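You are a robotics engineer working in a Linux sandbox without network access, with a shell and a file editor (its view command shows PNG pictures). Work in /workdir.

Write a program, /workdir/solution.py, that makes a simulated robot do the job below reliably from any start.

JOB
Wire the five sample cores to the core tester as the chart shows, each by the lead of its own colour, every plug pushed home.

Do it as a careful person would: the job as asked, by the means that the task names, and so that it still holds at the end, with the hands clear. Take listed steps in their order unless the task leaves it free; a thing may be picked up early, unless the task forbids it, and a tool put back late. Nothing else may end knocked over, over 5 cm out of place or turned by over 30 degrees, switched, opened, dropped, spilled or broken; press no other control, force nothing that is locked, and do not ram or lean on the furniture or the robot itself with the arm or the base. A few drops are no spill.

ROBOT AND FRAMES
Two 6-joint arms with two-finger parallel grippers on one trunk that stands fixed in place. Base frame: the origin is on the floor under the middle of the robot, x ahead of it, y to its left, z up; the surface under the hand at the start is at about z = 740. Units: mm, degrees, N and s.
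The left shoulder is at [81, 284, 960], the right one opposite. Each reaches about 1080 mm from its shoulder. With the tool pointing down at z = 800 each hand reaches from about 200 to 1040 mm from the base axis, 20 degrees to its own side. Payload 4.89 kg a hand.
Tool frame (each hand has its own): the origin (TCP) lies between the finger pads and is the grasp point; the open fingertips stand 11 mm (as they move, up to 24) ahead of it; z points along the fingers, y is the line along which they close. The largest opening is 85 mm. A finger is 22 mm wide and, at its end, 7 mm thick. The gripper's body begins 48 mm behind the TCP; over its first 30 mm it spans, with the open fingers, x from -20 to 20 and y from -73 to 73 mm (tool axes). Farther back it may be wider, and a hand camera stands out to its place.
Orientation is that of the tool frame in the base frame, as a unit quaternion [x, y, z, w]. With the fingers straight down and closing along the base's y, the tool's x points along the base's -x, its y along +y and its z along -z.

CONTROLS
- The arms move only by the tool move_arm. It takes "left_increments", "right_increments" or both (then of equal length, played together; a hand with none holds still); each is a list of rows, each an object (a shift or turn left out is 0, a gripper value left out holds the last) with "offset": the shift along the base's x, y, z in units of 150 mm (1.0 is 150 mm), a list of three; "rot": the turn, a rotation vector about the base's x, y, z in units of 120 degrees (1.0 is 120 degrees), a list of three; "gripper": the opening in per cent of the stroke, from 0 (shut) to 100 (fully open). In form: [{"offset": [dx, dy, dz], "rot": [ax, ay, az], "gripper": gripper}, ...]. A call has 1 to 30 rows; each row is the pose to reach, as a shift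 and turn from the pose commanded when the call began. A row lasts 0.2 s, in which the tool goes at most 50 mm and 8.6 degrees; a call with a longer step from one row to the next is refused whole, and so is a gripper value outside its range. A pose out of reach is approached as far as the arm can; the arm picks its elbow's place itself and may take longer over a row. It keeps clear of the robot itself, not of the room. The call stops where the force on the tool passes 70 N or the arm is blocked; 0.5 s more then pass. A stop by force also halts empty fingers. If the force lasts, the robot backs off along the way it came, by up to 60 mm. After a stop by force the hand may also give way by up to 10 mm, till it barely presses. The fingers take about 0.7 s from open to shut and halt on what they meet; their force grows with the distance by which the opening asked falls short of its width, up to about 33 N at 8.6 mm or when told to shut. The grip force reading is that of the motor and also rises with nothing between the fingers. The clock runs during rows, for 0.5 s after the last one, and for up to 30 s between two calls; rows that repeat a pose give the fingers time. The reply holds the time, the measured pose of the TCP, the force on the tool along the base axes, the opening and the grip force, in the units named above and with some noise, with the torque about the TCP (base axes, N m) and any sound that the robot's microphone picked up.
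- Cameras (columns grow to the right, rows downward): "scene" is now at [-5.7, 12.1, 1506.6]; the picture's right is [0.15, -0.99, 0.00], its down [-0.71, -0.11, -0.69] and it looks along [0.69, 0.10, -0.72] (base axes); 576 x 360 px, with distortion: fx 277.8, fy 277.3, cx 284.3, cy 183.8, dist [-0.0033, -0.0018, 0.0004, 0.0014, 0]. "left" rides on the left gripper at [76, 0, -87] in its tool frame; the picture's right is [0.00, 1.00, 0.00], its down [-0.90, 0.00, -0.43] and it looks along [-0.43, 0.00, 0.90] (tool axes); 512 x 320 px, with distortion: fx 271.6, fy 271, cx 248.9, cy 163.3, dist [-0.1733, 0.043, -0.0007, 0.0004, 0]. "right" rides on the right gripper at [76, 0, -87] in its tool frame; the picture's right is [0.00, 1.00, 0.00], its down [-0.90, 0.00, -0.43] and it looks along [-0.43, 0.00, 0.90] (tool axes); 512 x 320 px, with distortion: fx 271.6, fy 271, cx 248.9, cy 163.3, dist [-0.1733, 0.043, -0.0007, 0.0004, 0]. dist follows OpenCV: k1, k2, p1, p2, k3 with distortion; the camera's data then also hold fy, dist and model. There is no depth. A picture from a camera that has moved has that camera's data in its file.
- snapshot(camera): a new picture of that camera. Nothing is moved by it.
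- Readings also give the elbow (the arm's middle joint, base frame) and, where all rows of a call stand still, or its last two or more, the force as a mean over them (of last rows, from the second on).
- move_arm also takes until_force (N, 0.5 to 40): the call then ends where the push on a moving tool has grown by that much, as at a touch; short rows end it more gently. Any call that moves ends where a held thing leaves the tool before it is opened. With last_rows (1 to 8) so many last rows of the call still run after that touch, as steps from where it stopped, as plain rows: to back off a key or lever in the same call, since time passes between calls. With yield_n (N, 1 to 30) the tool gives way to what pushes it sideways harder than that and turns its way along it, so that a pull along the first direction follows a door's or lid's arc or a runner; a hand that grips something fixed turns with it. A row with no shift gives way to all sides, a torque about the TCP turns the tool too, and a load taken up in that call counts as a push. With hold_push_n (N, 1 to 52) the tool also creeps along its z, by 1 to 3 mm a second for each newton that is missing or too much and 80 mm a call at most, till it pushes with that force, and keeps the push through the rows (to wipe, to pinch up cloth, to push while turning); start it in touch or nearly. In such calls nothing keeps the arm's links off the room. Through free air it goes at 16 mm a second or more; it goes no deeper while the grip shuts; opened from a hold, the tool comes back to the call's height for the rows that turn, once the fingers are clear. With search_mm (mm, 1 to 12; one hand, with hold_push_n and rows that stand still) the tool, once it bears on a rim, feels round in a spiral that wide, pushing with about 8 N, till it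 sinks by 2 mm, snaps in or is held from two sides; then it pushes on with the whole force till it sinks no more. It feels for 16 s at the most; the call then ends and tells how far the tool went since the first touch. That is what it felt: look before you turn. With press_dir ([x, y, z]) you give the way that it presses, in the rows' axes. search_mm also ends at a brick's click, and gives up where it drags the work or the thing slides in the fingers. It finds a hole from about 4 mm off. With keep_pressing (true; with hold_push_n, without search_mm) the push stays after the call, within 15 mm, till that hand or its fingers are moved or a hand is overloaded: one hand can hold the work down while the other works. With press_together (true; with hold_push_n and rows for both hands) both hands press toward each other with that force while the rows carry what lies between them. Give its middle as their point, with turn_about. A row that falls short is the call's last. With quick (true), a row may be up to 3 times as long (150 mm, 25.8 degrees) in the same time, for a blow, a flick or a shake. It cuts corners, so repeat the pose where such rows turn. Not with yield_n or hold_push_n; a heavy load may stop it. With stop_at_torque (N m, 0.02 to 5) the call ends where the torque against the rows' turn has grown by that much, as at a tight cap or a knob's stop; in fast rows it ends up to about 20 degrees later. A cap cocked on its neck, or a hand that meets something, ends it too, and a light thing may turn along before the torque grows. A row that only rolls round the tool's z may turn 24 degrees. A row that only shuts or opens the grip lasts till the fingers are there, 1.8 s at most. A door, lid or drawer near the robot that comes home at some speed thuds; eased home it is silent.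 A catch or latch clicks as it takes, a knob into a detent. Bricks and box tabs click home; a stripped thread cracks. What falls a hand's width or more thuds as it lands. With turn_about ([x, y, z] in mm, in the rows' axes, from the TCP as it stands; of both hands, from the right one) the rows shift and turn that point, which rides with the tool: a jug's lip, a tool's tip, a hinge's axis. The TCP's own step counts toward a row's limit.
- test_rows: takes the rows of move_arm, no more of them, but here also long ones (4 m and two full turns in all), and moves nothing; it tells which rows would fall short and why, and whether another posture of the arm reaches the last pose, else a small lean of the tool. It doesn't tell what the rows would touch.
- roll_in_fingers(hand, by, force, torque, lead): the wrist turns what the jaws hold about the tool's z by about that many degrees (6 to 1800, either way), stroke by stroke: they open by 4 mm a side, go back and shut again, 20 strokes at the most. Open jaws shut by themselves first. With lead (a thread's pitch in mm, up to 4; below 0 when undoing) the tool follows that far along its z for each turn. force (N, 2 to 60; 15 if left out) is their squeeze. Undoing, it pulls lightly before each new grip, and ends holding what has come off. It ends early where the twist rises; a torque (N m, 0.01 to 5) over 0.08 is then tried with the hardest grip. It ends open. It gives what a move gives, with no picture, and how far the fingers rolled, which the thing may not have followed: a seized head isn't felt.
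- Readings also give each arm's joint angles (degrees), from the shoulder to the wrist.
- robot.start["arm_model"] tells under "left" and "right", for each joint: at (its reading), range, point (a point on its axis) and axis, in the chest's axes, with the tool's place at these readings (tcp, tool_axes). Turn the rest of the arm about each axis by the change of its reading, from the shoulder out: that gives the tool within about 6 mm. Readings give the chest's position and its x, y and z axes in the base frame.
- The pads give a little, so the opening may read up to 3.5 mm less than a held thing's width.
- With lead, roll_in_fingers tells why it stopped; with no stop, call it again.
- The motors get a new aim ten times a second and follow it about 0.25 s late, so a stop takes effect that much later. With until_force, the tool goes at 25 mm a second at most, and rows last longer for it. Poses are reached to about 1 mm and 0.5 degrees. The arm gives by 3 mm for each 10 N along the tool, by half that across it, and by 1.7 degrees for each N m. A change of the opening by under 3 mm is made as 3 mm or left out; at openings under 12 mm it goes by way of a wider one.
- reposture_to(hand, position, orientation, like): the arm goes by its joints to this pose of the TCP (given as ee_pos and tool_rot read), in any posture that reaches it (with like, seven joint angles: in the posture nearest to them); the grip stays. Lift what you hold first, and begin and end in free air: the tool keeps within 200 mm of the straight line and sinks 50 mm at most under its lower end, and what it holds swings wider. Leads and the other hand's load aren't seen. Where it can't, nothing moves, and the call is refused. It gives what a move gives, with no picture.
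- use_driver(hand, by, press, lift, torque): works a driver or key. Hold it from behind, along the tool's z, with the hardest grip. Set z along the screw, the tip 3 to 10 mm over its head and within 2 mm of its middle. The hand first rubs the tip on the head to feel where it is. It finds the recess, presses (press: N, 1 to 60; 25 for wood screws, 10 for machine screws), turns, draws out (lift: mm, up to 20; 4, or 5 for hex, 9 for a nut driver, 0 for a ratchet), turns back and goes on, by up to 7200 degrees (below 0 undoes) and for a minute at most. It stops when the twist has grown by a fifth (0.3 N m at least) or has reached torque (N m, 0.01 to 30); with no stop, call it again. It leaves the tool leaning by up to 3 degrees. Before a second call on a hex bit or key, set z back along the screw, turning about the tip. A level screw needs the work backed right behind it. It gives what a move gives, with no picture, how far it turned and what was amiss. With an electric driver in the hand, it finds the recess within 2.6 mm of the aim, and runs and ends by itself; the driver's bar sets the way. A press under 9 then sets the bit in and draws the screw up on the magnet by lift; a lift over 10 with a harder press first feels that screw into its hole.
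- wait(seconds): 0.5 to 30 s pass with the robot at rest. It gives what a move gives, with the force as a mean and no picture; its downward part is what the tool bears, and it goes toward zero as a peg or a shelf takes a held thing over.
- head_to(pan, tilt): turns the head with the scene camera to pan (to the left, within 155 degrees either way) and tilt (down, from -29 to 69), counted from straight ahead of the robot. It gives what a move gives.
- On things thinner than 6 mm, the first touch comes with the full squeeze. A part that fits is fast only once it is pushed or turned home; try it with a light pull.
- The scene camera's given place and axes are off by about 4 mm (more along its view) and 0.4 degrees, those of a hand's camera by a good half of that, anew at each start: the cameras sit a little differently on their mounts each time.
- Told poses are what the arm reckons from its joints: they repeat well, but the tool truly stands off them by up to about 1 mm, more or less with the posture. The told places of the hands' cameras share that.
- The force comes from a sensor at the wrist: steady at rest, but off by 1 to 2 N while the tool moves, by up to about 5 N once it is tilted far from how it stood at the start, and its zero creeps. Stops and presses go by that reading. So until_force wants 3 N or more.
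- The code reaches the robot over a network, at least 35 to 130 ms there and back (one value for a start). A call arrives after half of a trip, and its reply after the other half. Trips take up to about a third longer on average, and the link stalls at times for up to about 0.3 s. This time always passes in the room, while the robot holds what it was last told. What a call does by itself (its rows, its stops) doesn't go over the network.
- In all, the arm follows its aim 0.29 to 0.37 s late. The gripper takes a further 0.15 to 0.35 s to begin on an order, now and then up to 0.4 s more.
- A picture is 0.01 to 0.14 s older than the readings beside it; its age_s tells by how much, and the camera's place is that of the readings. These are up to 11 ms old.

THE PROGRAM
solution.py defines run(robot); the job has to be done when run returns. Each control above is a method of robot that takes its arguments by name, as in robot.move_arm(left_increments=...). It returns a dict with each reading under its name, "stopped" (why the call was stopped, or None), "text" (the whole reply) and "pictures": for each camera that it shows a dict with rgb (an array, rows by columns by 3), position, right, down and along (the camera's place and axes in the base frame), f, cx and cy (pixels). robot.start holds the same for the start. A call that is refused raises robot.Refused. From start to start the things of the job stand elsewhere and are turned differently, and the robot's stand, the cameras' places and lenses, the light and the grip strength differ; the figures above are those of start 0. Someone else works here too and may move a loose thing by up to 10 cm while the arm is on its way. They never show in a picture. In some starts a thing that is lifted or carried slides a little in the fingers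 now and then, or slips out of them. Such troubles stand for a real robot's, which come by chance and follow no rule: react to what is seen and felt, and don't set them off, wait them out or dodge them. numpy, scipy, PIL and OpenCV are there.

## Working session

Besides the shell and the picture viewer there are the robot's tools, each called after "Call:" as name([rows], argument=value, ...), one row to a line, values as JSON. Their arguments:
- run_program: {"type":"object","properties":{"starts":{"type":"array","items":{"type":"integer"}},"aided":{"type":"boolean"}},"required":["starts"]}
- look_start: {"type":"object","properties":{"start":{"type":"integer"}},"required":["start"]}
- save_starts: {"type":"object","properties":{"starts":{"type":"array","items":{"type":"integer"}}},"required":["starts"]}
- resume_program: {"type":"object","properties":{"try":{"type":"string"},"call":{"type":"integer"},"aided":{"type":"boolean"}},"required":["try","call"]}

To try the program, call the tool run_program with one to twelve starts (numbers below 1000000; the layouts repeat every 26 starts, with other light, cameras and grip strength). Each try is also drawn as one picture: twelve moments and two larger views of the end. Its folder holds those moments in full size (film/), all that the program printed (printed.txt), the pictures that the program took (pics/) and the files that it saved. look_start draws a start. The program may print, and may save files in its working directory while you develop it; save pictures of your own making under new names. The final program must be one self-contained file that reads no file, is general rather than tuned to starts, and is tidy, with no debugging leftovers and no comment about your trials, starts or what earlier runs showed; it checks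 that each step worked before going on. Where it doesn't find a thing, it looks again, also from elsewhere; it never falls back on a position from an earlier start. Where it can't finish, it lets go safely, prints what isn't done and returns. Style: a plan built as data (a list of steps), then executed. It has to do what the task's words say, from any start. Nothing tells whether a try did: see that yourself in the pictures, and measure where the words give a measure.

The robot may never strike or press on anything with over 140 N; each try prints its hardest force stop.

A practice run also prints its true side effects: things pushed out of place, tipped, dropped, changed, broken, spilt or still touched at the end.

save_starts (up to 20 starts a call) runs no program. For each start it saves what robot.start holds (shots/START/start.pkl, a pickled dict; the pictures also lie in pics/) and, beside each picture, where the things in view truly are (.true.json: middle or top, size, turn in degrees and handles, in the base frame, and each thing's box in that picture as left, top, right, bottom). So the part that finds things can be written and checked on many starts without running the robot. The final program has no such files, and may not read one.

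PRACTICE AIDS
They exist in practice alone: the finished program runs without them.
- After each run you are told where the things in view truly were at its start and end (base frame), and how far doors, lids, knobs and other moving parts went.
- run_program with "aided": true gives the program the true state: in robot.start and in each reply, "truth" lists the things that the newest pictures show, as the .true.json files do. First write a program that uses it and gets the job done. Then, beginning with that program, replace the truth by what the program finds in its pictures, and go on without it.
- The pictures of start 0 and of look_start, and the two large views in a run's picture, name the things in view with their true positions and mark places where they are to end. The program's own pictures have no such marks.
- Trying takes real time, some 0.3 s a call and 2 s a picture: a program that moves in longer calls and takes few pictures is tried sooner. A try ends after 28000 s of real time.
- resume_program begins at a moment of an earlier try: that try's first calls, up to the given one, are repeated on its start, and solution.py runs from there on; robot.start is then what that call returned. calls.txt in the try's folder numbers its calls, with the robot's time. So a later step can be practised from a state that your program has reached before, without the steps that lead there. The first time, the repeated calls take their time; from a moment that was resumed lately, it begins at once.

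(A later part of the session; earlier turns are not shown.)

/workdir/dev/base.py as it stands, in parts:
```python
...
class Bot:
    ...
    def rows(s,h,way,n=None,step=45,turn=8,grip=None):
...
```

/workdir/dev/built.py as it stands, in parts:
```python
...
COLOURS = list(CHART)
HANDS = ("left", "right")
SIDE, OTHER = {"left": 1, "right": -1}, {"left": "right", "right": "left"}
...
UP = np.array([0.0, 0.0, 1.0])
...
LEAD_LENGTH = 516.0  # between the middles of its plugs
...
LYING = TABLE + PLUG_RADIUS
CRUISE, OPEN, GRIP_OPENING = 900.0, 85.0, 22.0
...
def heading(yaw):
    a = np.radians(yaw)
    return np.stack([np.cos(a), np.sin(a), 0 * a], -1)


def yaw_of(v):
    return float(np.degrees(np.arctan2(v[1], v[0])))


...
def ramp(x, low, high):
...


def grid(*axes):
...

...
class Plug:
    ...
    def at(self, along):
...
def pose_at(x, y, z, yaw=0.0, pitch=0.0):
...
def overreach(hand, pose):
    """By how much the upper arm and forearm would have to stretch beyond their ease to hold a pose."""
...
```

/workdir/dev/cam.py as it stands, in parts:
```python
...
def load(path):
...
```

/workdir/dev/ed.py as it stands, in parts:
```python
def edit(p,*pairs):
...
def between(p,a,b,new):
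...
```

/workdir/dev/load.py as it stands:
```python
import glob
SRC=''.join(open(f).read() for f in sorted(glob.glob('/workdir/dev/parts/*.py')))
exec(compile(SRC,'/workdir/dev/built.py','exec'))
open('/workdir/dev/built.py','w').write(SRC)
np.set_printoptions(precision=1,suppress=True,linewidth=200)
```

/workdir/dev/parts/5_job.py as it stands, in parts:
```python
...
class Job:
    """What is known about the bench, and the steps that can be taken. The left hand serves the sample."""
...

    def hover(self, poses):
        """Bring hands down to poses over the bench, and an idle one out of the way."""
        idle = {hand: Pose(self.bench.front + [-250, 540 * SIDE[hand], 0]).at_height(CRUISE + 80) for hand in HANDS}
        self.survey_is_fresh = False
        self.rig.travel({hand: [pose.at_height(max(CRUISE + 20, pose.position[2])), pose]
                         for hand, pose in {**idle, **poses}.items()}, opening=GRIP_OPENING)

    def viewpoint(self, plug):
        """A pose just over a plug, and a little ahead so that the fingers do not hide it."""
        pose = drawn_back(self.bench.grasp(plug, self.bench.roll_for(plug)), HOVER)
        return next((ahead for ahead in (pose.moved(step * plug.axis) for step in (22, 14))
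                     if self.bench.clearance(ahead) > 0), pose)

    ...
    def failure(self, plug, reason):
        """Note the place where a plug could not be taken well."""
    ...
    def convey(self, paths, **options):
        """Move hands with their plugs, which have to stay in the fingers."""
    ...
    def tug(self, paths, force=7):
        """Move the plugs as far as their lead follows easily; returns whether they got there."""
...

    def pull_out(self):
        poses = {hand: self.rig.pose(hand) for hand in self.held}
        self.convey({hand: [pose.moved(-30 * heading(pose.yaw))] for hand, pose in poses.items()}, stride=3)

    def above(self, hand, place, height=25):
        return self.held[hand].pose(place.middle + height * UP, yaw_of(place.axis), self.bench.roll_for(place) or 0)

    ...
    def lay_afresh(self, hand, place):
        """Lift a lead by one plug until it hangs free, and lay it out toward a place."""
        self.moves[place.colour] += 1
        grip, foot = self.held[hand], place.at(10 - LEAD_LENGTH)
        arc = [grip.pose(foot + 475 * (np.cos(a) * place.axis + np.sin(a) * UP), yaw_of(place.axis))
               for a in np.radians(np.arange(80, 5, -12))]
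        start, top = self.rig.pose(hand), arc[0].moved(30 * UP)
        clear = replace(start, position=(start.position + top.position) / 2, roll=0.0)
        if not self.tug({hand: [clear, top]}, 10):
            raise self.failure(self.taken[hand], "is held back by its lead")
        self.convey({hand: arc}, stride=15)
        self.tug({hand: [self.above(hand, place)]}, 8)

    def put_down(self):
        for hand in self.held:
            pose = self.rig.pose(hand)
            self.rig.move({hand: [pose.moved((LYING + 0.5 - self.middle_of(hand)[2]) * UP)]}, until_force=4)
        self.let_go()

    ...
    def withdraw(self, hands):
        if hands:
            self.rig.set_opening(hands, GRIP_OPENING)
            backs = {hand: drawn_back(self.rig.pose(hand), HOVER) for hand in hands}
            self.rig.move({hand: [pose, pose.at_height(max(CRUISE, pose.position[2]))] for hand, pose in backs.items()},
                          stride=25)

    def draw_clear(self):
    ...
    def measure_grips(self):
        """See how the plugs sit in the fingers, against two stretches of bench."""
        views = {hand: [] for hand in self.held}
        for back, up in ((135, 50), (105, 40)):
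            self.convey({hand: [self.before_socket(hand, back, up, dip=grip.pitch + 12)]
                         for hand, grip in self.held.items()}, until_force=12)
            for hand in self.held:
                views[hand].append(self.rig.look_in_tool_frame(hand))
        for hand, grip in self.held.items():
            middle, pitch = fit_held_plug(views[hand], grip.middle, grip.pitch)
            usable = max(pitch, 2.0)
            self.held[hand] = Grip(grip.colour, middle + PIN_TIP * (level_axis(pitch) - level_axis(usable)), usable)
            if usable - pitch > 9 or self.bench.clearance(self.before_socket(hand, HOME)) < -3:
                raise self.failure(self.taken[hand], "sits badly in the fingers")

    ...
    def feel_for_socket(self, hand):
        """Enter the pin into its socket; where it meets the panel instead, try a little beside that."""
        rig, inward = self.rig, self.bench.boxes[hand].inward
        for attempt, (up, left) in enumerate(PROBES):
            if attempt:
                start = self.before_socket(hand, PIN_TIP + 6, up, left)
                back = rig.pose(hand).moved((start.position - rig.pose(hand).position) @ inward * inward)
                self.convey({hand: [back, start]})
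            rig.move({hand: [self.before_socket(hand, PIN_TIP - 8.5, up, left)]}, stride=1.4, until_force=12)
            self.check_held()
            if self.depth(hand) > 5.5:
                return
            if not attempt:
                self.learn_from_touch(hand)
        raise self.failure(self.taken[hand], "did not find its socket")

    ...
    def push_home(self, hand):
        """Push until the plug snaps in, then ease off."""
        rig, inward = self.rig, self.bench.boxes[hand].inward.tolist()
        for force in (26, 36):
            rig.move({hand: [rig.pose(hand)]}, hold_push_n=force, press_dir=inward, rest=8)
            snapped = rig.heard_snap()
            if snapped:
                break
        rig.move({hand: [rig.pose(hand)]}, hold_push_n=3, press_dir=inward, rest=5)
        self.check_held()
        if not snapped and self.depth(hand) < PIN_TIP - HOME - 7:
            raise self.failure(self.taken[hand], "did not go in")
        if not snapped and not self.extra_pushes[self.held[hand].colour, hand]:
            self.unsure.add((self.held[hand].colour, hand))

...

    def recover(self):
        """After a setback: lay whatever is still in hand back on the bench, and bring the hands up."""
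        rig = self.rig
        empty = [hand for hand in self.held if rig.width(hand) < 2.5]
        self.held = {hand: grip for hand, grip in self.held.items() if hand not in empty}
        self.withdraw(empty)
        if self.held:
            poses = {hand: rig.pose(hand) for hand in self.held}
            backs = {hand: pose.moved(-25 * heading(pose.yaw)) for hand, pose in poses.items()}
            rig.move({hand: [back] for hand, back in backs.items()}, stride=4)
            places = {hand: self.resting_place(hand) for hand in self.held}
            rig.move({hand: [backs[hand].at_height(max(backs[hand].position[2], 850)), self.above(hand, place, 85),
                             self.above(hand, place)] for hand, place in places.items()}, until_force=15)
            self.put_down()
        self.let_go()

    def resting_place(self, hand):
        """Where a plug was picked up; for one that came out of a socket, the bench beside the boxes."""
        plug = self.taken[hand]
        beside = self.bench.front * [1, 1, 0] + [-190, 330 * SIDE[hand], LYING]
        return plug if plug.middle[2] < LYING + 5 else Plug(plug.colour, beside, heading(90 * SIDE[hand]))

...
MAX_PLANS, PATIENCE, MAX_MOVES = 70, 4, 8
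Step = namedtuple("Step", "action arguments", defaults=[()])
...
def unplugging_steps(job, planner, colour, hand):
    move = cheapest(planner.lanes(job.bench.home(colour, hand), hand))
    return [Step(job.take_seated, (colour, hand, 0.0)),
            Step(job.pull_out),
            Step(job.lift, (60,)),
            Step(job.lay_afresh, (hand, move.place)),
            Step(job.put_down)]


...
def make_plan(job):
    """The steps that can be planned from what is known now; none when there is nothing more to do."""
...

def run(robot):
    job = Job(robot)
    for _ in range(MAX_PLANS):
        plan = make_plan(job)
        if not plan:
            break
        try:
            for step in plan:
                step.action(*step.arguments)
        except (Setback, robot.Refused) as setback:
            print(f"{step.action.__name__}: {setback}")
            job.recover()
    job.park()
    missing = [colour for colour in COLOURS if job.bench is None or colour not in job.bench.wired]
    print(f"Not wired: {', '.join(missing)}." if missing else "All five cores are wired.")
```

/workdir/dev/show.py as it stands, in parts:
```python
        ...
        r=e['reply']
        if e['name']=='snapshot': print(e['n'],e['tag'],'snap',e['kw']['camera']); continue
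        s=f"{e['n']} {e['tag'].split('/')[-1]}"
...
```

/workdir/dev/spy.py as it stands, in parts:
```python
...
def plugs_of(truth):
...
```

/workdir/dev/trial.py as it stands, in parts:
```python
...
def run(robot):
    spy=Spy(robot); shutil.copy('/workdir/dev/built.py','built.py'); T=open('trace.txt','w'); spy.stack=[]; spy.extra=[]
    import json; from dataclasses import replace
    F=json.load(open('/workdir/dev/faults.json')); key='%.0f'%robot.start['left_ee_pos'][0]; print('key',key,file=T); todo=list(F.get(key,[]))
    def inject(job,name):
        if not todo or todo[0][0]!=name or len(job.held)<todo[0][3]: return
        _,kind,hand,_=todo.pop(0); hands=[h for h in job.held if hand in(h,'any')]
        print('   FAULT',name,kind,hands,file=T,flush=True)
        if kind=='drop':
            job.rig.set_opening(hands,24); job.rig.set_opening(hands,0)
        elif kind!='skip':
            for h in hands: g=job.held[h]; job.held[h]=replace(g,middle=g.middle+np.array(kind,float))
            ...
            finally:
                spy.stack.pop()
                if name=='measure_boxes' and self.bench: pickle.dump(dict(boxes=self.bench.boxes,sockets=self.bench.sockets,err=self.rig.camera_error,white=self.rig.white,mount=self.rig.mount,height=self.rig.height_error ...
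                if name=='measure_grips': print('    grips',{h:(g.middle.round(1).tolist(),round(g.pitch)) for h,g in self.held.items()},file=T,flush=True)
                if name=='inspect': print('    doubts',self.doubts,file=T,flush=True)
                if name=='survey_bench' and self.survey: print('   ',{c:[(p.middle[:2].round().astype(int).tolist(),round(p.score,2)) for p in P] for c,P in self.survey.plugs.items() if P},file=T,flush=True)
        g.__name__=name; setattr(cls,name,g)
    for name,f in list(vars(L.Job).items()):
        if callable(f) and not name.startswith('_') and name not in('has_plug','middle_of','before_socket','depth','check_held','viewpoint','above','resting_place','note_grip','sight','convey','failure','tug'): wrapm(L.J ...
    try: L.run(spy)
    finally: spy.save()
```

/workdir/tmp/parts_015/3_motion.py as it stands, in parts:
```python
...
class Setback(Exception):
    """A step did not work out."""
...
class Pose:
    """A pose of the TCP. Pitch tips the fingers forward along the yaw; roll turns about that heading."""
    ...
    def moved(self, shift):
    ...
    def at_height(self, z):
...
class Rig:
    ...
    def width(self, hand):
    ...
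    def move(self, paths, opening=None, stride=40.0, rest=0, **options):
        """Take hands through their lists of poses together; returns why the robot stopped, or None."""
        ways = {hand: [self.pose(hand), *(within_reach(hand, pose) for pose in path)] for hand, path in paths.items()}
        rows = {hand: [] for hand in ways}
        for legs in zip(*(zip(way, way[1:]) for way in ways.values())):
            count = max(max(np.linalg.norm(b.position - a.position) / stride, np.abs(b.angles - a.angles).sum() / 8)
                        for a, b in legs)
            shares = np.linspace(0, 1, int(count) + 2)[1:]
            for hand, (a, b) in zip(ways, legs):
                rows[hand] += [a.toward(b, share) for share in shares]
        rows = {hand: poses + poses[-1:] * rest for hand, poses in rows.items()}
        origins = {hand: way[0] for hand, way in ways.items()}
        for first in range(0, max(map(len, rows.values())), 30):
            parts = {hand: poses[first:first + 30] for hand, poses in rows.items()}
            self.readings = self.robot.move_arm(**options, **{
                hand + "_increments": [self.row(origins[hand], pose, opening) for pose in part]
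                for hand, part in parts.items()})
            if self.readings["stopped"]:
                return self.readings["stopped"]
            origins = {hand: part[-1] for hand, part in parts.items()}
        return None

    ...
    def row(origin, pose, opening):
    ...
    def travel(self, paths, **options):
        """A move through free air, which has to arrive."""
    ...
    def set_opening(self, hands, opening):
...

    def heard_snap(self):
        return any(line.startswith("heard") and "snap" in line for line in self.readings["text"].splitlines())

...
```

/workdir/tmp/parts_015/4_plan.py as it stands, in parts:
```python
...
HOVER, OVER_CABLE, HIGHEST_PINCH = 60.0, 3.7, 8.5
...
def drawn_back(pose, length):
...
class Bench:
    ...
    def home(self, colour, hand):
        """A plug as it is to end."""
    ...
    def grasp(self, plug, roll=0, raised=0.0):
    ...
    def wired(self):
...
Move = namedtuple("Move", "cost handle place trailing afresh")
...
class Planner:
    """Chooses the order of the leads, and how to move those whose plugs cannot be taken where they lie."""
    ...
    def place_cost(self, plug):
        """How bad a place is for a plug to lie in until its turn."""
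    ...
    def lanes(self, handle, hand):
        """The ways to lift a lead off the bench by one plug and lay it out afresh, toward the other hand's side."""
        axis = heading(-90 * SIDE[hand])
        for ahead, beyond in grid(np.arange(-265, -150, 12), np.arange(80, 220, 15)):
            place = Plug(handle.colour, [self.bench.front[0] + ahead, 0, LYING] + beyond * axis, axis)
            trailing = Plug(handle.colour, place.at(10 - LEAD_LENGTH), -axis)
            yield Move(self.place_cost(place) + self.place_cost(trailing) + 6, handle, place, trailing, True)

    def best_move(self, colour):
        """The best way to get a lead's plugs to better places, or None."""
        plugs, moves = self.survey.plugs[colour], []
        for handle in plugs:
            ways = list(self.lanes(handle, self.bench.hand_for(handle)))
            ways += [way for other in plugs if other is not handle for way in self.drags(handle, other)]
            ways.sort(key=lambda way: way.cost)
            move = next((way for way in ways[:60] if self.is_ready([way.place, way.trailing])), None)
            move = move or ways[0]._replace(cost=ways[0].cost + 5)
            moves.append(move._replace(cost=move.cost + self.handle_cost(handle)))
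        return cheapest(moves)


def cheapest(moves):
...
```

```bash
cd /workdir; python dev/summ.py runs/016_start{0,8,10,13}; grep -n -A14 'FAULT draw_clear drop' runs/016_start8/trace.txt | cut -c1-220; python - <<'E'
import sys,pickle; sys.path.insert(0,'dev')
from spy import plugs_of
L=pickle.load(open('runs/016_start8/spy.pkl','rb'))
k=[e['n'] for e in L if 'recover' in e['tag']]
for e in L:
    if 100<e['n']<140 and e['name']!='snapshot': print(e['n'],e['tag'],e['reply']['left_ee_pos'],e['reply']['right_ee_pos'],[(t[1].tolist()) for t in plugs_of(e['reply'].get('truth')) if t[0]=='brown'])
E
```

```text
== runs/016_start0 t=613 calls 310 drags 1 | All five cores are wired.
   #41 t=46 draw_clear SETBACK the black plug slipped out of the left hand
   #76 t=121 feel_for_socket left SETBACK the black plug slipped out of the right hand
   #199 t=385 line_up SETBACK the blue plug slipped out of the left hand
       doubts {}
   width 40 lift left 24.4
   slide 40 lift left black [-1.8 -5.8 38.5  0. ]
   width 41 lift left 0.0
   width 42 draw_clear left 0.0
   width 75 line_up right 23.8
   slide 75 line_up right black [ 2.1 -8.2 38.  -1. ]
   lineup 75 right black [  1.8  -8.7 -37. ] 90
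   width 76 line_up right 0.0
   lineup 76 right black [  1.8  -8.7 -37. ] 90
   width 77 feel_for_socket right 0.0
   lineup 163 left brown [-1.1 -0.6  5. ] 90
   stop 164 feel_for_socket stopped in row 14 (left hand): the force on the tool changed by as muc
   width 198 measure_grips left 24.4
   width 199 measure_grips left 0.0
   width 200 line_up left 0.0
== runs/016_start8 t=515 calls 295 drags 0 | Not wired: brown.
   #119 t=212 measure_grips SETBACK the brown plug slipped out of the right hand
   #169 t=302 feel_for_socket left SETBACK the blue plug slipped out of the left hand
   width 118 draw_clear right 24.4
   width 119 draw_clear right 0.0
   width 120 measure_grips right 0.0
   lineup 167 left blue [3.2 0.1 1.4] 90
   lineup 167 right blue [ 4.1 -0.   1.2] 90
   width 168 line_up left 24.4
   slide 168 line_up left blue [12.9  3.3 36.8  0. ]
   lineup 168 left blue [ -5.9   3.3 -36.6] 90
   lineup 168 right blue [ 3.1 -0.   2.1] 90
   width 169 line_up left 0.0
   lineup 169 left blue [ -5.9   3.3 -36.6] 90
   lineup 169 right blue [ 3.1 -0.   2. ] 90
   width 170 feel_for_socket left 0.0
== runs/016_start10 t=534 calls 268 drags 0 | All five cores are wired.
   #93 t=166 feel_for_socket left SETBACK the brown plug slipped out of the left hand
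       doubts {}
   lineup 58 left black [-3.1  0.5  0.9] 90
   lineup 58 right black [-5.3 -0.2  0.3] 90
   lineup 91 left brown [-0.9 -0.3 -1.2] 88
   lineup 91 right brown [ 0.5  0.2 -1.6] 92
   width 92 line_up left 24.4
   slide 92 line_up left brown [ 3.7  8.9 35.6  2. ]
   lineup 92 left brown [ -1.    8.6 -37. ] 90
   width 92 line_up right 24.4
   slide 92 line_up right brown [  6.8 -26.2  34.2  -2. ]
   lineup 92 right brown [ -2.9 -26.  -36.3] 90
   width 93 line_up left 0.0
   lineup 93 left brown [ -1.    9.6 -37.1] 90
   width 93 line_up right 0.0
   lineup 93 right brown [ -2.9 -26.  -36.3] 90
   width 94 feel_for_socket left 0.0
   slide 94 feel_for_socket left brown [19.2  1.3 -2.7 -0. ]
   width 94 feel_for_socket right 0.0
== runs/016_start13 t=563 calls 272 drags 2 | All five cores are wired.
   #51 t=77 feel_for_socket right SETBACK the black plug slipped out of the right hand
       doubts {}
   width 50 feel_for_socket right 23.7
   slide 50 feel_for_socket right black [ 4.4 -6.2 34.7 -1. ]
   width 51 feel_for_socket right 0.0
   width 52 feel_for_socket right 0.0
   slide 52 feel_for_socket right black [20.4  0.7 -2.5 -0. ]
   width 126 push_home right 23.7
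   slide 164 push_home left blue [ 2.2 -0.  -0.7  1. ]
37:   FAULT draw_clear drop ['right']
38-#119 t=212 measure_grips
39-   SETBACK the brown plug slipped out of the right hand
40-    grips {'left': ([-8.5, 0.5, 21.2], 6), 'right': ([-7.7, -0.6, 20.8], 6)}
41-#120 t=217 recover
42-#127 t=234 survey_bench
43-    {'blue': [([750, 246], 0.99), ([763, -273], 0.99)], 'green': [([714, -209], 0.98), ([699, 309], 0.97)]}
44-#148 t=256 confirm 
45-#148 t=256 pick_up {'left': ('blue', array([750., 246.]), 91), 'right': ('blue', array([ 763., -273.]), -89)}
46-#157 t=272 lift 40
47-#158 t=273 draw_clear
48-#160 t=287 measure_grips
49-   FAULT measure_grips [4, 0, 0] ['left', 'right']
50-    grips {'left': ([-4.6, -0.2, 21.4], 6), 'right': ([-4.5, -0.4, 20.9], 6)}
51-#166 t=295 line_up
101 pick_up/hover [731.3, 157.0, 824.2] [683.2, -368.2, 824.8] [[732.0, 150.0, 747.0], [687.0, -359.0, 747.0]]
103 pick_up [729.6, 140.3, 822.3] [683.1, -368.2, 825.2] [[732.0, 150.0, 747.0], [687.0, -359.0, 747.0]]
104 pick_up/close_on [729.3, 140.9, 768.1] [683.1, -368.2, 825.1] [[732.0, 150.0, 747.0], [687.0, -359.0, 747.0]]
105 pick_up/close_on [729.4, 142.1, 768.3] [683.1, -368.2, 825.2] [[731.0, 151.0, 746.0], [687.0, -359.0, 747.0]]
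106 pick_up/regrip [675.3, 140.6, 768.3] [683.1, -368.2, 825.1] [[678.0, 149.0, 746.0], [687.0, -363.0, 747.0]]
107 pick_up/regrip [675.3, 140.6, 768.3] [683.1, -368.3, 825.1] [[676.0, 152.0, 746.0], [687.0, -363.0, 747.0]]
108 pick_up/regrip [675.1, 138.3, 766.0] [683.1, -368.1, 825.2] [[676.0, 152.0, 746.0], [687.0, -363.0, 747.0]]
109 pick_up/regrip/close_on [675.2, 138.0, 765.2] [683.1, -368.3, 825.1] [[676.0, 152.0, 746.0], [687.0, -363.0, 747.0]]
110 pick_up/regrip/close_on [675.4, 138.0, 765.4] [683.1, -368.2, 825.2] [[679.0, 151.0, 747.0], [687.0, -362.0, 747.0]]
112 pick_up [675.4, 138.0, 765.4] [686.0, -346.4, 818.5] [[679.0, 151.0, 747.0], [687.0, -362.0, 747.0]]
113 pick_up/close_on [675.4, 138.0, 765.4] [686.9, -352.0, 764.9] [[679.0, 151.0, 746.0], [687.0, -362.0, 747.0]]
114 pick_up/close_on [675.4, 138.0, 765.4] [687.4, -353.1, 765.1] [[679.0, 151.0, 746.0], [688.0, -363.0, 747.0]]
115 lift [672.4, 129.7, 804.4] [686.9, -344.7, 803.7] [[676.0, 143.0, 785.0], [687.0, -354.0, 785.0]]
116 draw_clear [591.6, 131.1, 820.1] [591.2, -346.1, 820.1] [[592.0, 145.0, 801.0], [592.0, -356.0, 801.0]]
117 draw_clear [643.6, 137.4, 928.4] [645.1, -90.5, 929.1] [[658.0, 138.0, 910.0], [655.0, -90.0, 910.0]]
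118 draw_clear [643.5, 137.3, 928.2] [645.2, -90.5, 929.1] [[658.0, 138.0, 909.0], [524.0, -13.0, 467.0]]
119 draw_clear [643.5, 137.3, 928.2] [645.2, -90.5, 929.1] [[658.0, 138.0, 909.0], [535.0, 339.0, 488.0]]
120 measure_grips [736.3, 137.3, 857.1] [735.8, -90.4, 854.9] [[744.0, 138.0, 835.0], [583.0, 164.0, 434.0]]
121 recover/withdraw [736.3, 137.1, 857.0] [736.0, -90.3, 855.0] [[744.0, 137.0, 835.0], [564.0, 147.0, 432.0]]
122 recover/withdraw [736.3, 137.0, 857.0] [749.3, -90.2, 914.0] [[744.0, 137.0, 835.0], [572.0, 162.0, 433.0]]
123 recover [711.3, 137.2, 856.7] [749.3, -90.2, 913.8] [[719.0, 137.0, 834.0], [556.0, 107.0, 414.0]]
124 recover [676.0, 138.2, 790.6] [749.2, -90.2, 913.9] [[680.0, 152.0, 772.0], [552.0, 96.0, 369.0]]
125 recover/put_down [675.9, 138.1, 766.1] [749.2, -90.2, 913.9] [[679.0, 152.0, 747.0], [546.0, 91.0, 368.0]]
126 recover/put_down/let_go/withdraw [675.9, 138.1, 766.1] [749.2, -90.2, 913.9] [[681.0, 148.0, 748.0], [547.0, 90.0, 353.0]]
127 recover/put_down/let_go/withdraw [674.0, 132.0, 898.5] [749.3, -90.1, 913.8] [[456.0, 114.0, 7.0], [580.0, 121.0, 7.0]]
128 survey_bench [852.7, 190.3, 949.1] [852.5, -270.4, 949.1] [[456.0, 114.0, 7.0], [580.0, 121.0, 7.0]]
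131 survey_bench [698.3, 189.6, 947.6] [698.0, -270.4, 947.4] [[456.0, 114.0, 7.0], [580.0, 121.0, 7.0]]
134 survey_bench [697.5, 390.2, 949.7] [697.9, -470.3, 949.4] [[456.0, 114.0, 7.0], [580.0, 121.0, 7.0]]
137 survey_bench [852.6, 389.7, 948.1] [852.3, -469.1, 949.8] [[456.0, 114.0, 7.0], [580.0, 121.0, 7.0]]
```

```bash
cd /workdir; python - <<'E'
import sys,pickle; sys.path.insert(0,'dev')
from spy import plugs_of
from load import *
for run,c in (('014_start5','green'),('014_start11','black'),('014_start18','brown')):
  L=pickle.load(open(f'runs/{run}/spy.pkl','rb'))
  for e in L:
    if 34<e['n']<45 and e['name']!='snapshot':
        h='left' if c=='green' else 'right'
        print(e['n'],e['tag'].split('/')[-1],e['reply'][h+'_ee_pos'],[(t[1].astype(int).tolist(),round(t[2]),t[3]) for t in plugs_of(e['reply'].get('truth')) if t[0]==c])
for pitch in (6,30,50):
  print('pitch',pitch)
  for x in (620,660,700,740):
    print(x,[int(overreach('left',pose_at(x,y,1310,-90,pitch))) for y in (0,100,200,300,400,500)],[int(overreach('left',pose_at(x,y,790,-90,6))) for y in (-100,-200,-300,-400)])
E
```

```text
35 lift [798.1, 354.2, 788.3] [([799, 364, 770], 85, 90), ([856, -135, 747], -75, 90)]
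36 lay_afresh [609.8, 354.4, 1263.3] [([610, 345, 1245], -90, 90), ([604, 422, 771], 0, 2)]
37 lay_afresh [610.1, 42.1, 1027.7] [([610, 32, 1009], -90, 90), ([599, 429, 747], 88, 90)]
38 lay_afresh [609.9, -33.9, 831.2] [([610, -44, 813], -90, 90), ([599, 439, 747], 92, 90)]
39 lay_afresh [609.4, -69.5, 790.7] [([610, -80, 772], -90, 90), ([600, 431, 747], 85, 90)]
40 put_down [609.1, -69.6, 765.1] [([609, -80, 746], -90, 90), ([600, 433, 747], 85, 90)]
41 withdraw [609.2, -69.7, 765.2] [([612, -78, 747], -97, 88), ([603, 433, 747], 85, 90)]
42 withdraw [610.1, -62.4, 898.0] [([614, -78, 747], -97, 90), ([605, 433, 747], 85, 90)]
43 survey_bench [851.9, 239.9, 949.2] [([614, -78, 747], -97, 90), ([605, 433, 747], 85, 90)]
35 lift [784.9, -188.2, 788.9] [([842, 311, 747], 83, 90), ([784, -199, 771], -97, 90)]
36 lay_afresh [612.7, -321.1, 1252.4] [([517, -452, 778], -169, 11), ([614, -311, 1234], 83, 91)]
37 lay_afresh [609.2, -323.7, 1262.3] [([612, -378, 769], 90, 3), ([609, -314, 1244], 90, 91)]
38 lay_afresh [609.5, -3.9, 1016.3] [([636, -403, 747], -85, 90), ([610, 6, 998], 90, 91)]
39 lay_afresh [609.4, 63.9, 831.3] [([640, -420, 747], -81, 90), ([610, 74, 813], 90, 91)]
40 lay_afresh [609.8, 99.1, 789.5] [([636, -402, 747], -85, 90), ([610, 109, 772], 90, 91)]
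41 put_down [609.9, 99.2, 764.7] [([637, -405, 747], -85, 90), ([611, 109, 747], 88, 91)]
42 withdraw [609.9, 99.2, 764.7] [([637, -405, 747], -85, 90), ([611, 108, 748], 90, 81)]
43 withdraw [609.4, 93.6, 898.8] [([637, -405, 747], -85, 90), ([611, 108, 748], 90, 81)]
44 survey_bench [852.1, -170.9, 949.9] [([637, -405, 747], -85, 90), ([611, 108, 748], 90, 81)]
35 lift [832.2, -358.3, 789.2] [([843, 143, 746], 90, 90), ([831, -368, 770], -92, 90)]
36 lay_afresh [610.5, -353.7, 1263.3] [([590, -438, 770], -135, 3), ([610, -343, 1244], 90, 93)]
37 lay_afresh [609.0, -34.0, 1017.3] [([634, -341, 747], -58, 90), ([609, -24, 998], 90, 93)]
38 lay_afresh [609.7, 33.8, 831.7] [([639, -338, 747], -54, 90), ([609, 44, 813], 90, 93)]
39 lay_afresh [609.4, 69.5, 790.8] [([639, -338, 747], -54, 90), ([609, 80, 772], 90, 93)]
40 put_down [609.2, 69.4, 766.1] [([635, -342, 747], -48, 90), ([609, 80, 747], 90, 93)]
41 withdraw [609.1, 69.4, 766.2] [([636, -341, 747], -45, 89), ([610, 79, 747], 66, 86)]
42 withdraw [609.2, 63.2, 898.8] [([633, -344, 747], -45, 88), ([602, 80, 747], 59, 92)]
43 survey_bench [853.4, -219.4, 948.5] [([633, -344, 747], -45, 88), ([602, 80, 747], 59, 92)]
pitch 6
620 [9, -26, -51, -65, -68, -61] [-171, -100, -24, 55]
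660 [33, -1, -26, -40, -43, -36] [-140, -72, 1, 79]
700 [58, 24, 0, -13, -17, -10] [-108, -43, 27, 104]
740 [84, 51, 27, 13, 10, 17] [-76, -13, 55, 129]
pitch 30
620 [-56, -78, -87, -84, -70, -47] [-171, -100, -24, 55]
660 [-30, -51, -61, -59, -46, -23] [-140, -72, 1, 79]
700 [-2, -24, -34, -32, -20, 1] [-108, -43, 27, 104]
740 [25, 3, -6, -5, 6, 27] [-76, -13, 55, 129]
pitch 50
620 [-117, -126, -119, -100, -73, -39] [-171, -100, -24, 55]
660 [-89, -98, -93, -75, -49, -16] [-140, -72, 1, 79]
700 [-59, -70, -65, -49, -24, 8] [-108, -43, 27, 104]
740 [-29, -40, -37, -22, 2, 34] [-76, -13, 55, 129]
```

```bash
cd /workdir; python - <<'E'
import sys; sys.path.insert(0,'dev')
from ed import *
between('4_plan.py',"        axis = heading(-90 * SIDE[hand])","    def best_move",'''        axis = heading(-90 * SIDE[hand])
        for ahead, beyond in grid(np.arange(-260, -150, 12), np.arange(20, 310, 15)):
            place = Plug(handle.colour, [self.bench.front[0] + ahead, 0, LYING] + beyond * axis, axis)
            trailing = Plug(handle.colour, place.at(10 - LEAD_LENGTH), -axis)
            if overreach(hand, self.bench.grasp(place)) < -10:
                yield Move(self.place_cost(place) + self.place_cost(trailing) + 6 + 2 * ramp(-ahead, 200, 260),
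                           handle, place, trailing, True)

''')
between('5_job.py',"    def hover(self","    def viewpoint",'''    def aside(self, hand):
        """Where an idle hand is out of the other one's way."""
        return Pose(self.bench.front + [-250, 540 * SIDE[hand], 0]).at_height(CRUISE + 80)

    def hover(self, poses):
        """Bring hands down to poses over the bench."""
        poses = {hand: poses.get(hand) or self.aside(hand) for hand in HANDS}
        self.survey_is_fresh = False
        self.rig.travel({hand: [pose.at_height(max(CRUISE + 20, pose.position[2])), pose]
                         for hand, pose in poses.items()}, opening=GRIP_OPENING)

''')
between('5_job.py',"    def pull_out(self","    def above(",'''    def back_off(self):
        """Draw the plugs back along their axes, out of their sockets if they are in."""
        poses = {hand: self.rig.pose(hand) for hand in self.held}
        self.rig.move({hand: [pose.moved(-30 * heading(pose.yaw))] for hand, pose in poses.items()}, stride=3)

''')
between('5_job.py',"        grip, foot = self.held[hand]","    def put_down",'''        foot, yaw = place.at(10 - LEAD_LENGTH), yaw_of(place.axis)
        arc = [self.held[hand].pose(foot + 475 * (np.cos(a) * place.axis + np.sin(a) * UP), yaw, dip=-25 * np.sin(a))
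               for a in np.radians(np.arange(80, 5, -12))]
        start, top = self.rig.pose(hand), arc[0].moved(70 * UP)
        halfway = replace(start, position=(start.position + top.position) / 2, roll=0.0)
        if not self.tug({hand: [halfway, top]}, 10):
            raise Setback(f"the {place.colour} lead is held back")
        self.rig.rest(4)
        self.convey({hand: arc}, stride=15)
        self.tug({hand: [self.above(hand, place)]}, 8)

''')
between('5_job.py',"    def recover(self","    def resting_place",'''    def holding(self):
        """The hands that still have something between their fingers."""
        return [hand for hand in self.held if self.rig.width(hand) > 2.5]

    def take_empty_hands_away(self):
        empty = [hand for hand in self.held if hand not in self.holding()]
        self.held = {hand: self.held[hand] for hand in self.holding()}
        self.withdraw(empty)
        self.rig.move({hand: [self.aside(hand)] for hand in empty})

    def carry_back(self):
        """Take the plugs back to the bench, and note that it did not go well from there."""
        places = {hand: self.resting_place(hand) for hand in self.held}
        self.bench.failed += places.values()
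        poses = {hand: self.rig.pose(hand) for hand in self.held}
        self.rig.move({hand: [poses[hand].at_height(max(poses[hand].position[2], 850)), self.above(hand, place, 85),
                              self.above(hand, place)] for hand, place in places.items()}, until_force=15)

''')
between('5_job.py',"def run(robot)",None,'''def recovery_steps(job):
    """The steps that empty the hands. A lead that has lost one hand may hang off the bench, so it is hoisted."""
    holding = job.holding()
    if not holding:
        return [Step(job.let_go)]
    carry = Step(job.carry_back)
    if len(holding) < len(job.held):
        hand = holding[0]
        carry = Step(job.lay_afresh, (hand, Planner(job.bench, job.survey).best_lane(job.taken[hand], hand)))
    return [Step(job.take_empty_hands_away), Step(job.back_off), carry, Step(job.put_down)]


def execute(plan):
    """Take the steps of a plan; returns whether all of them worked."""
    for step in plan:
        try:
            step.action(*step.arguments)
        except Setback as setback:
            print(f"{step.action.__name__}: {setback}")
            return False
    return True


def run(robot):
    job = Job(robot)
    for _ in range(MAX_PLANS):
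        plan = make_plan(job)
        if not plan:
            break
        if not execute(plan) and not any(execute(recovery_steps(job)) for _ in range(2)):
            execute([Step(job.let_go)])
    execute([Step(job.park)])
    missing = [colour for colour in COLOURS if job.bench is None or colour not in job.bench.wired]
    print(f"Not wired: {', '.join(missing)}." if missing else "All five cores are wired.")
''')
edit('5_job.py',("[-190, 330 * SIDE[hand], LYING]","[-190, 250 * SIDE[hand], LYING]"),
("""raise self.failure(self.taken[hand], "sits badly in the fingers")""","""raise Setback(f"the {grip.colour} plug sits badly in the {hand} hand")"""),
("""raise self.failure(self.taken[hand], "did not find its socket")""","""raise Setback(f"the {hand} hand did not find the socket")"""),
("""raise self.failure(self.taken[hand], "did not go in")""","""raise Setback(f"the plug in the {hand} hand did not go in")"""),
("""    move = cheapest(planner.lanes(job.bench.home(colour, hand), hand))
""",""),("Step(job.pull_out)","Step(job.back_off)"),("Step(job.lay_afresh, (hand, move.place)),","Step(job.lay_afresh, (hand, planner.best_lane(job.bench.home(colour, hand), hand))),"),
("""        if hands:
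            self.rig.set_opening(hands, GRIP_OPENING)
            backs = {hand: drawn_back(self.rig.pose(hand), HOVER) for hand in hands}
            self.rig.move({hand: [pose, pose.at_height(max(CRUISE, pose.position[2]))] for hand, pose in backs.items()},
                          stride=25)
""","""        self.rig.set_opening(hands, GRIP_OPENING)
        backs = {hand: drawn_back(self.rig.pose(hand), HOVER) for hand in hands}
        self.rig.move({hand: [pose, pose.at_height(max(CRUISE, pose.position[2]))] for hand, pose in backs.items()},
                      stride=25)
"""))
edit('4_plan.py',("    def best_move(self","""    def best_lane(self, handle, hand):
        return cheapest(self.lanes(handle, hand)).place

    def best_move(self"""))
edit('3_motion.py',("max(map(len, rows.values())), 30)","max(map(len, rows.values()), default=0), 30)"),
("""            self.readings = self.robot.move_arm(**options, **{
                hand + "_increments": [self.row(origins[hand], pose, opening) for pose in part]
                for hand, part in parts.items()})
""","""            increments = {hand + "_increments": [self.row(origins[hand], pose, opening) for pose in part]
                          for hand, part in parts.items()}
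            try:
                self.readings = self.robot.move_arm(**increments, **options)
            except self.robot.Refused as refusal:
                raise Setback(f"a move was refused: {refusal}") from None
"""),
("    def heard_snap","""    def rest(self, seconds):
        self.readings = self.robot.wait(seconds=seconds)

    def heard_snap"""))
s=open('dev/trial.py').read().replace("'failure','tug')","'failure','tug','holding','aside')"); open('dev/trial.py','w').write(s)
import json
keys={int(k):v for k,v in json.load(open('dev/keys.json')).items()}
F={keys[8]:[['line_up','skip','any',2],['line_up','skip','any',2],['draw_clear','drop','right',2],['line_up','skip','any',2],['draw_clear','drop','left',2]],
keys[16]:[['draw_clear','drop','left',2],['line_up','skip','any',2],['line_up','skip','any',2],['measure_grips','drop','right',2],['line_up','skip','any',2],['line_up','skip','any',2],['line_up','drop','left',2]]}
json.dump(F,open('dev/faults.json','w'))
E
python tmp/plan26.py | grep -v '\[\]'; sed -i "s/if e\['name'\]=='snapshot': print/if e['name']!='move_arm': print(e['n'],e['tag'],e['name'],e['kw']); continue\n        if 0: print/" dev/show.py
```

```text
1 blac gree blue brow grey ['blue-r r0 [ -6 -80] 2.2']   2.0
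3 grey blac brow gree blue ['grey-r r0 [ -4 -64] 2.5']   1.7
5 blac grey gree brow blue ['green-l r0 [-138 -541] 6.7 AFRESH']   1.6
6 brow blac grey blue gree ['black-l r0 [-96  34] 1.9', 'grey-l r0 [-76   3] 2.0']   5.4
7 blac brow grey gree blue ['black-r r0 [ -42 -131] 2.4', 'brown-l r0 [-4 26] 0.9']   3.3
9 blac brow blue grey gree ['black-r r0 [-134 -189] 4.4', 'grey-l r0 [ 58 105] 2.7']   3.0
11 blue blac brow grey gree ['black-r r0 [-108  300] 7.3 AFRESH']   1.7
14 blac gree brow grey blue ['brown-l r0 [-112  -11] 1.7']   1.6
15 blac brow blue grey gree ['grey-l r0 [-38  52] 1.8']   1.8
18 brow blue blac grey gree ['black-l r-12 [ -98 -341] 15.1 AFRESH']   2.0
19 gree blac brow grey blue ['black-r r4 [-10 -24] 4.2']   1.8
20 blac brow blue grey gree ['black-r r0 [   4 -129] 4.6']   1.5
```

Call:
run_program(starts=[8,16,1,3,6,9], aided=true)

```text
start 8: the program ran to its end; ended at 591 s after 268 calls; force stops 0; side effects: none; picture: runs/017_start8/film.png
truly, at the start (base frame, mm): grey test lead middle [636.0, -172.0, 742.0]; test plug middle [651.0, 85.0, 746.0], turned 119.0 degrees; test plug middle [621.0, -430.0, 746.0], turned -1.0 degrees; green test lead middle [706.0, 50.0, 743.0]; test plug middle [699.0, 307.0, 746.0], turned 2.0 degrees; test plug middle [715.0, -208.0, 746.0], turned -179.0 degrees; brown test lead middle [708.0, -105.0, 743.0]; test plug middle [731.0, 151.0, 746.0], turned -4.0 degrees; test plug middle [685.0, -362.0, 746.0], turned 175.0 degrees; blue test lead middle [757.0, -14.0, 742.0]; test plug middle [751.0, 244.0, 746.0], turned 18.0 degrees; test plug middle [764.0, -271.0, 746.0], turned 5.0 degrees; black test lead middle [800.0, -83.0, 743.0]; test plug middle [825.0, 173.0,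 746.0], turned -5.0 degrees; test plug middle [772.0, -340.0, 746.0], turned 174.0 degrees
truly, at the end (base frame, mm): grey test lead middle [734.0, -84.0, 759.0]; test plug middle [863.0, 11.0, 785.0], turned -18.0 degrees; test plug middle [863.0, -175.0, 785.0], turned 103.0 degrees; green test lead middle [763.0, -86.0, 767.0]; test plug middle [863.0, 95.0, 785.0], turned 21.0 degrees; test plug middle [863.0, -259.0, 785.0], turned 159.0 degrees; brown test lead middle [740.0, 15.0, 759.0]; test plug middle [863.0, -91.0, 785.0], turned -90.0 degrees; test plug middle [863.0, 137.0, 785.0], turned -91.0 degrees; blue test lead middle [780.0, -18.0, 774.0]; test plug middle [863.0, -217.0, 785.0], turned -89.0 degrees; test plug middle [863.0, 179.0, 785.0], turned -90.0 degrees; black test lead middle [734.0, -44.0, 757.0]; test plug middle [863.0, 53.0, 785.0], turned 87.0 degrees; test plug middle [863.0, -133.0, 785.0], turned -123.0 degrees
measure_grips: the brown plug slipped out of the right hand
measure_grips: the blue plug slipped out of the left hand
All five cores are wired.

start 16: the program ran to its end; ended at 786 s after 330 calls; force stops 0; side effects: none; picture: runs/017_start16/film.png
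truly, at the start (base frame, mm): grey test lead middle [650.0, -94.0, 743.0]; test plug middle [670.0, 164.0, 746.0], turned 176.0 degrees; test plug middle [637.0, -351.0, 746.0], turned -3.0 degrees; green test lead middle [765.0, 152.0, 743.0]; test plug middle [770.0, 410.0, 746.0], turned -1.0 degrees; test plug middle [758.0, -106.0, 746.0], turned 178.0 degrees; brown test lead middle [711.0, 3.0, 743.0]; test plug middle [728.0, 261.0, 746.0], turned -3.0 degrees; test plug middle [693.0, -254.0, 746.0], turned 176.0 degrees; blue test lead middle [674.0, -7.0, 743.0]; test plug middle [687.0, 251.0, 746.0], turned 176.0 degrees; test plug middle [657.0, -265.0, 746.0], turned -3.0 degrees; black test lead middle [841.0, 95.0, 743.0]; test plug middle [876.0, 351.0, 746.0], turned -7.0 degrees; test plug middle [803.0, -160.0, 746.0], turned 171.0 degrees
truly, at the end (base frame, mm): grey test lead middle [734.0, 14.0, 758.0]; test plug middle [863.0, 111.0, 785.0], turned -80.0 degrees; test plug middle [863.0, -75.0, 785.0], turned -100.0 degrees; green test lead middle [766.0, 14.0, 768.0]; test plug middle [863.0, -159.0, 785.0], turned -90.0 degrees; test plug middle [863.0, 195.0, 785.0], turned -90.0 degrees; brown test lead middle [738.0, 114.0, 759.0]; test plug middle [863.0, 237.0, 785.0], turned -72.0 degrees; test plug middle [863.0, 9.0, 785.0], turned 98.0 degrees; blue test lead middle [778.0, 82.0, 773.0]; test plug middle [863.0, -117.0, 785.0], turned -89.0 degrees; test plug middle [863.0, 279.0, 785.0], turned -91.0 degrees; black test lead middle [736.0, 53.0, 756.0]; test plug middle [863.0, -33.0, 785.0], turned 53.0 degrees; test plug middle [863.0, 153.0, 785.0], turned 92.0 degrees
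measure_grips: the black plug slipped out of the left hand
leave_seated: a plug was not heard to snap in
line_up: the green plug slipped out of the right hand
feel_for_socket: the blue plug slipped out of the left hand
All five cores are wired.

start 1: the program ran to its end; ended at 489 s after 254 calls; force stops 0; side effects: none; picture: runs/017_start1/film.png
truly, at the start (base frame, mm): grey test lead middle [630.0, 18.0, 742.0]; test plug middle [641.0, 275.0, 746.0], turned 120.0 degrees; test plug middle [619.0, -240.0, 746.0], turned 0.0 degrees; green test lead middle [788.0, 223.0, 743.0]; test plug middle [747.0, 478.0, 746.0], turned 9.0 degrees; test plug middle [817.0, -33.0, 746.0], turned -179.0 degrees; brown test lead middle [696.0, -14.0, 743.0]; test plug middle [732.0, 242.0, 746.0], turned -8.0 degrees; test plug middle [658.0, -269.0, 746.0], turned 171.0 degrees; blue test lead middle [812.0, 186.0, 743.0]; test plug middle [844.0, 440.0, 746.0], turned -7.0 degrees; test plug middle [780.0, -68.0, 746.0], turned 177.0 degrees; black test lead middle [846.0, -29.0, 743.0]; test plug middle [840.0, 229.0, 746.0], turned 1.0 degrees; test plug middle [847.0, -287.0, 746.0], turned -180.0 degrees
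truly, at the end (base frame, mm): grey test lead middle [733.0, 64.0, 761.0]; test plug middle [863.0, 161.0, 785.0], turned -70.0 degrees; test plug middle [863.0, -25.0, 784.0], turned 115.0 degrees; green test lead middle [766.0, 65.0, 758.0]; test plug middle [863.0, 245.0, 785.0], turned -77.0 degrees; test plug middle [863.0, -109.0, 785.0], turned 94.0 degrees; brown test lead middle [737.0, 170.0, 761.0]; test plug middle [863.0, 287.0, 785.0], turned -89.0 degrees; test plug middle [863.0, 59.0, 785.0], turned -126.0 degrees; blue test lead middle [781.0, 131.0, 764.0]; test plug middle [863.0, 329.0, 785.0], turned 82.0 degrees; test plug middle [863.0, -67.0, 784.0], turned 102.0 degrees; black test lead middle [735.0, 98.0, 758.0]; test plug middle [863.0, 17.0, 785.0], turned 88.0 degrees; test plug middle [863.0, 203.0, 785.0], turned 91.0 degrees
confirm: the black lead has moved
All five cores are wired.

start 3: the program ran to its end; ended at 472 s after 230 calls; force stops 0; side effects: none; picture: runs/017_start3/film.png
truly, at the start (base frame, mm): grey test lead middle [795.0, 5.0, 742.0]; test plug middle [862.0, 253.0, 746.0], turned 158.0 degrees; test plug middle [731.0, -244.0, 746.0], turned -13.0 degrees; green test lead middle [630.0, 110.0, 743.0]; test plug middle [610.0, 367.0, 746.0], turned 5.0 degrees; test plug middle [647.0, -147.0, 746.0], turned -177.0 degrees; brown test lead middle [740.0, 205.0, 743.0]; test plug middle [747.0, 463.0, 746.0], turned -1.0 degrees; test plug middle [731.0, -53.0, 746.0], turned 178.0 degrees; blue test lead middle [756.0, 115.0, 743.0]; test plug middle [768.0, 373.0, 746.0], turned -2.0 degrees; test plug middle [743.0, -142.0, 746.0], turned 177.0 degrees; black test lead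 middle [786.0, 50.0, 743.0]; test plug middle [802.0, 307.0, 746.0], turned -4.0 degrees; test plug middle [778.0, -206.0, 746.0], turned 170.0 degrees
truly, at the end (base frame, mm): grey test lead middle [734.0, 118.0, 759.0]; test plug middle [863.0, 25.0, 785.0], turned 70.0 degrees; test plug middle [863.0, 211.0, 785.0], turned 96.0 degrees; green test lead middle [762.0, 116.0, 768.0]; test plug middle [863.0, 295.0, 785.0], turned -75.0 degrees; test plug middle [863.0, -59.0, 785.0], turned 104.0 degrees; brown test lead middle [737.0, 216.0, 760.0]; test plug middle [863.0, 337.0, 785.0], turned -87.0 degrees; test plug middle [863.0, 109.0, 785.0], turned -95.0 degrees; blue test lead middle [779.0, 181.0, 774.0]; test plug middle [863.0, 379.0, 785.0], turned 67.0 degrees; test plug middle [863.0, -17.0, 785.0], turned 122.0 degrees; black test lead middle [734.0, 154.0, 758.0]; test plug middle [863.0, 253.0, 785.0], turned -83.0 degrees; test plug middle [863.0, 67.0, 785.0], turned -100.0 degrees
All five cores are wired.

start 6: the program ran to its end; ended at 445 s after 229 calls; force stops 0; side effects: none; picture: runs/017_start6/film.png
truly, at the start (base frame, mm): grey test lead middle [672.0, -72.0, 742.0]; test plug middle [682.0, 186.0, 746.0], turned 120.0 degrees; test plug middle [662.0, -330.0, 746.0], turned 1.0 degrees; green test lead middle [636.0, 47.0, 743.0]; test plug middle [643.0, 305.0, 746.0], turned -1.0 degrees; test plug middle [626.0, -211.0, 746.0], turned 178.0 degrees; brown test lead middle [844.0, -77.0, 743.0]; test plug middle [833.0, 180.0, 746.0], turned 3.0 degrees; test plug middle [852.0, -335.0, 746.0], turned -179.0 degrees; blue test lead middle [737.0, 79.0, 743.0]; test plug middle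 [768.0, 328.0, 746.0], turned 155.0 degrees; test plug middle [780.0, -173.0, 746.0], turned 11.0 degrees; black test lead middle [750.0, -14.0, 743.0]; test plug middle [798.0, 233.0, 746.0], turned 179.0 degrees; test plug middle [722.0, -258.0, 746.0], turned 15.0 degrees
truly, at the end (base frame, mm): grey test lead middle [733.0, 15.0, 760.0]; test plug middle [863.0, 111.0, 785.0], turned 61.0 degrees; test plug middle [863.0, -75.0, 785.0], turned 100.0 degrees; green test lead middle [761.0, 16.0, 769.0]; test plug middle [863.0, 195.0, 785.0], turned -53.0 degrees; test plug middle [863.0, -159.0, 785.0], turned -157.0 degrees; brown test lead middle [738.0, 116.0, 757.0]; test plug middle [863.0, 237.0, 785.0], turned 72.0 degrees; test plug middle [863.0, 9.0, 785.0], turned 171.0 degrees; blue test lead middle [780.0, 80.0, 769.0]; test plug middle [863.0, 279.0, 785.0], turned 25.0 degrees; test plug middle [863.0, -117.0, 785.0], turned 113.0 degrees; black test lead middle [733.0, 56.0, 760.0]; test plug middle [863.0, 153.0, 785.0], turned -85.0 degrees; test plug middle [863.0, -33.0, 785.0], turned -96.0 degrees
All five cores are wired.

start 9: the program ran to its end; ended at 484 s after 239 calls; force stops 0; side effects: none; picture: runs/017_start9/film.png
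truly, at the start (base frame, mm): grey test lead middle [648.0, -195.0, 742.0]; test plug middle [633.0, 63.0, 746.0], turned 58.0 degrees; test plug middle [663.0, -452.0, 746.0], turned 6.0 degrees; green test lead middle [661.0, -3.0, 743.0]; test plug middle [629.0, 252.0, 746.0], turned 7.0 degrees; test plug middle [691.0, -260.0, 746.0], turned -174.0 degrees; brown test lead middle [799.0, -158.0, 743.0]; test plug middle [736.0, 92.0, 746.0], turned 13.0 degrees; test plug middle [859.0, -409.0, 746.0], turned -167.0 degrees; blue test lead middle [829.0, 56.0, 743.0]; test plug middle [820.0, 314.0, 746.0], turned -177.0 degrees; test plug middle [839.0, -202.0, 746.0], turned 3.0 degrees; black test lead middle [797.0, -64.0, 744.0]; test plug middle [809.0, 190.0, 746.0], turned 6.0 degrees; test plug middle [765.0, -319.0, 746.0], turned 175.0 degrees
truly, at the end (base frame, mm): grey test lead middle [734.0, -84.0, 761.0]; test plug middle [863.0, 11.0, 785.0], turned -83.0 degrees; test plug middle [863.0, -175.0, 785.0], turned -104.0 degrees; green test lead middle [761.0, -84.0, 769.0]; test plug middle [863.0, 95.0, 785.0], turned -81.0 degrees; test plug middle [863.0, -259.0, 785.0], turned -109.0 degrees; brown test lead middle [738.0, 16.0, 757.0]; test plug middle [863.0, 137.0, 785.0], turned -67.0 degrees; test plug middle [863.0, -91.0, 785.0], turned -97.0 degrees; blue test lead middle [781.0, -20.0, 770.0]; test plug middle [863.0, 179.0, 785.0], turned 61.0 degrees; test plug middle [863.0, -217.0, 785.0], turned 90.0 degrees; black test lead middle [734.0, -44.0, 760.0]; test plug middle [863.0, -133.0, 785.0], turned 89.0 degrees; test plug middle [863.0, 53.0, 785.0], turned 93.0 degrees
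All five cores are wired.
```

```bash
cd /workdir; cat solution.py | head -3; python dev/summ.py runs/017_start{8,16,1,3,6,9} | grep -v 'width\|doubts {}' | cut -c1-170; grep -B3 -A8 'not heard' runs/017_start16/trace.txt | cut -c1-160
```

```text
import sys; sys.path.insert(0,'/workdir/dev')
from trial import run
== runs/017_start8 t=591 calls 268 drags 0 | All five cores are wired.
   #119 t=219 measure_grips SETBACK the brown plug slipped out of the right hand
   #185 t=389 measure_grips SETBACK the blue plug slipped out of the left hand
== runs/017_start16 t=786 calls 330 drags 0 | All five cores are wired.
   #48 t=72 measure_grips SETBACK the black plug slipped out of the left hand
   #98 t=222 leave_seated SETBACK a plug was not heard to snap in
       doubts {('black', 'left'): 4.5}
   #174 t=388 line_up SETBACK the green plug slipped out of the right hand
   #280 t=651 feel_for_socket left SETBACK the blue plug slipped out of the left hand
   slide 279 line_up left blue [14.7  7.1 35.7 -6. ]
   lineup 279 left blue [-12.    7.  -35.7] 84
   lineup 280 left blue [-12.    7.  -35.7] 84
   slide 281 feel_for_socket left blue [20.1  0.4 -2.4  0. ]
== runs/017_start1 t=489 calls 254 drags 1 | All five cores are wired.
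== runs/017_start3 t=472 calls 230 drags 0 | All five cores are wired.
== runs/017_start6 t=445 calls 229 drags 2 | All five cores are wired.
   slide 90 push_home right brown [ 2.2 -0.3 -0.8  0.9]
   slide 121 push_home left blue [ 2.6 -0.1 -0.8  1.1]
== runs/017_start9 t=484 calls 239 drags 1 | All five cores are wired.
#93 t=210 push_home left
#96 t=217 push_home right
#98 t=222 leave_seated
   SETBACK a plug was not heard to snap in
#100 t=226 let_go
#100 t=226 inspect
    doubts {('black', 'left'): 4.5}
#103 t=228 count_extra_push black left
#103 t=228 take_seated black left 4.5
#106 t=237 push_home left
#108 t=241 leave_seated
#110 t=245 survey_bench
```

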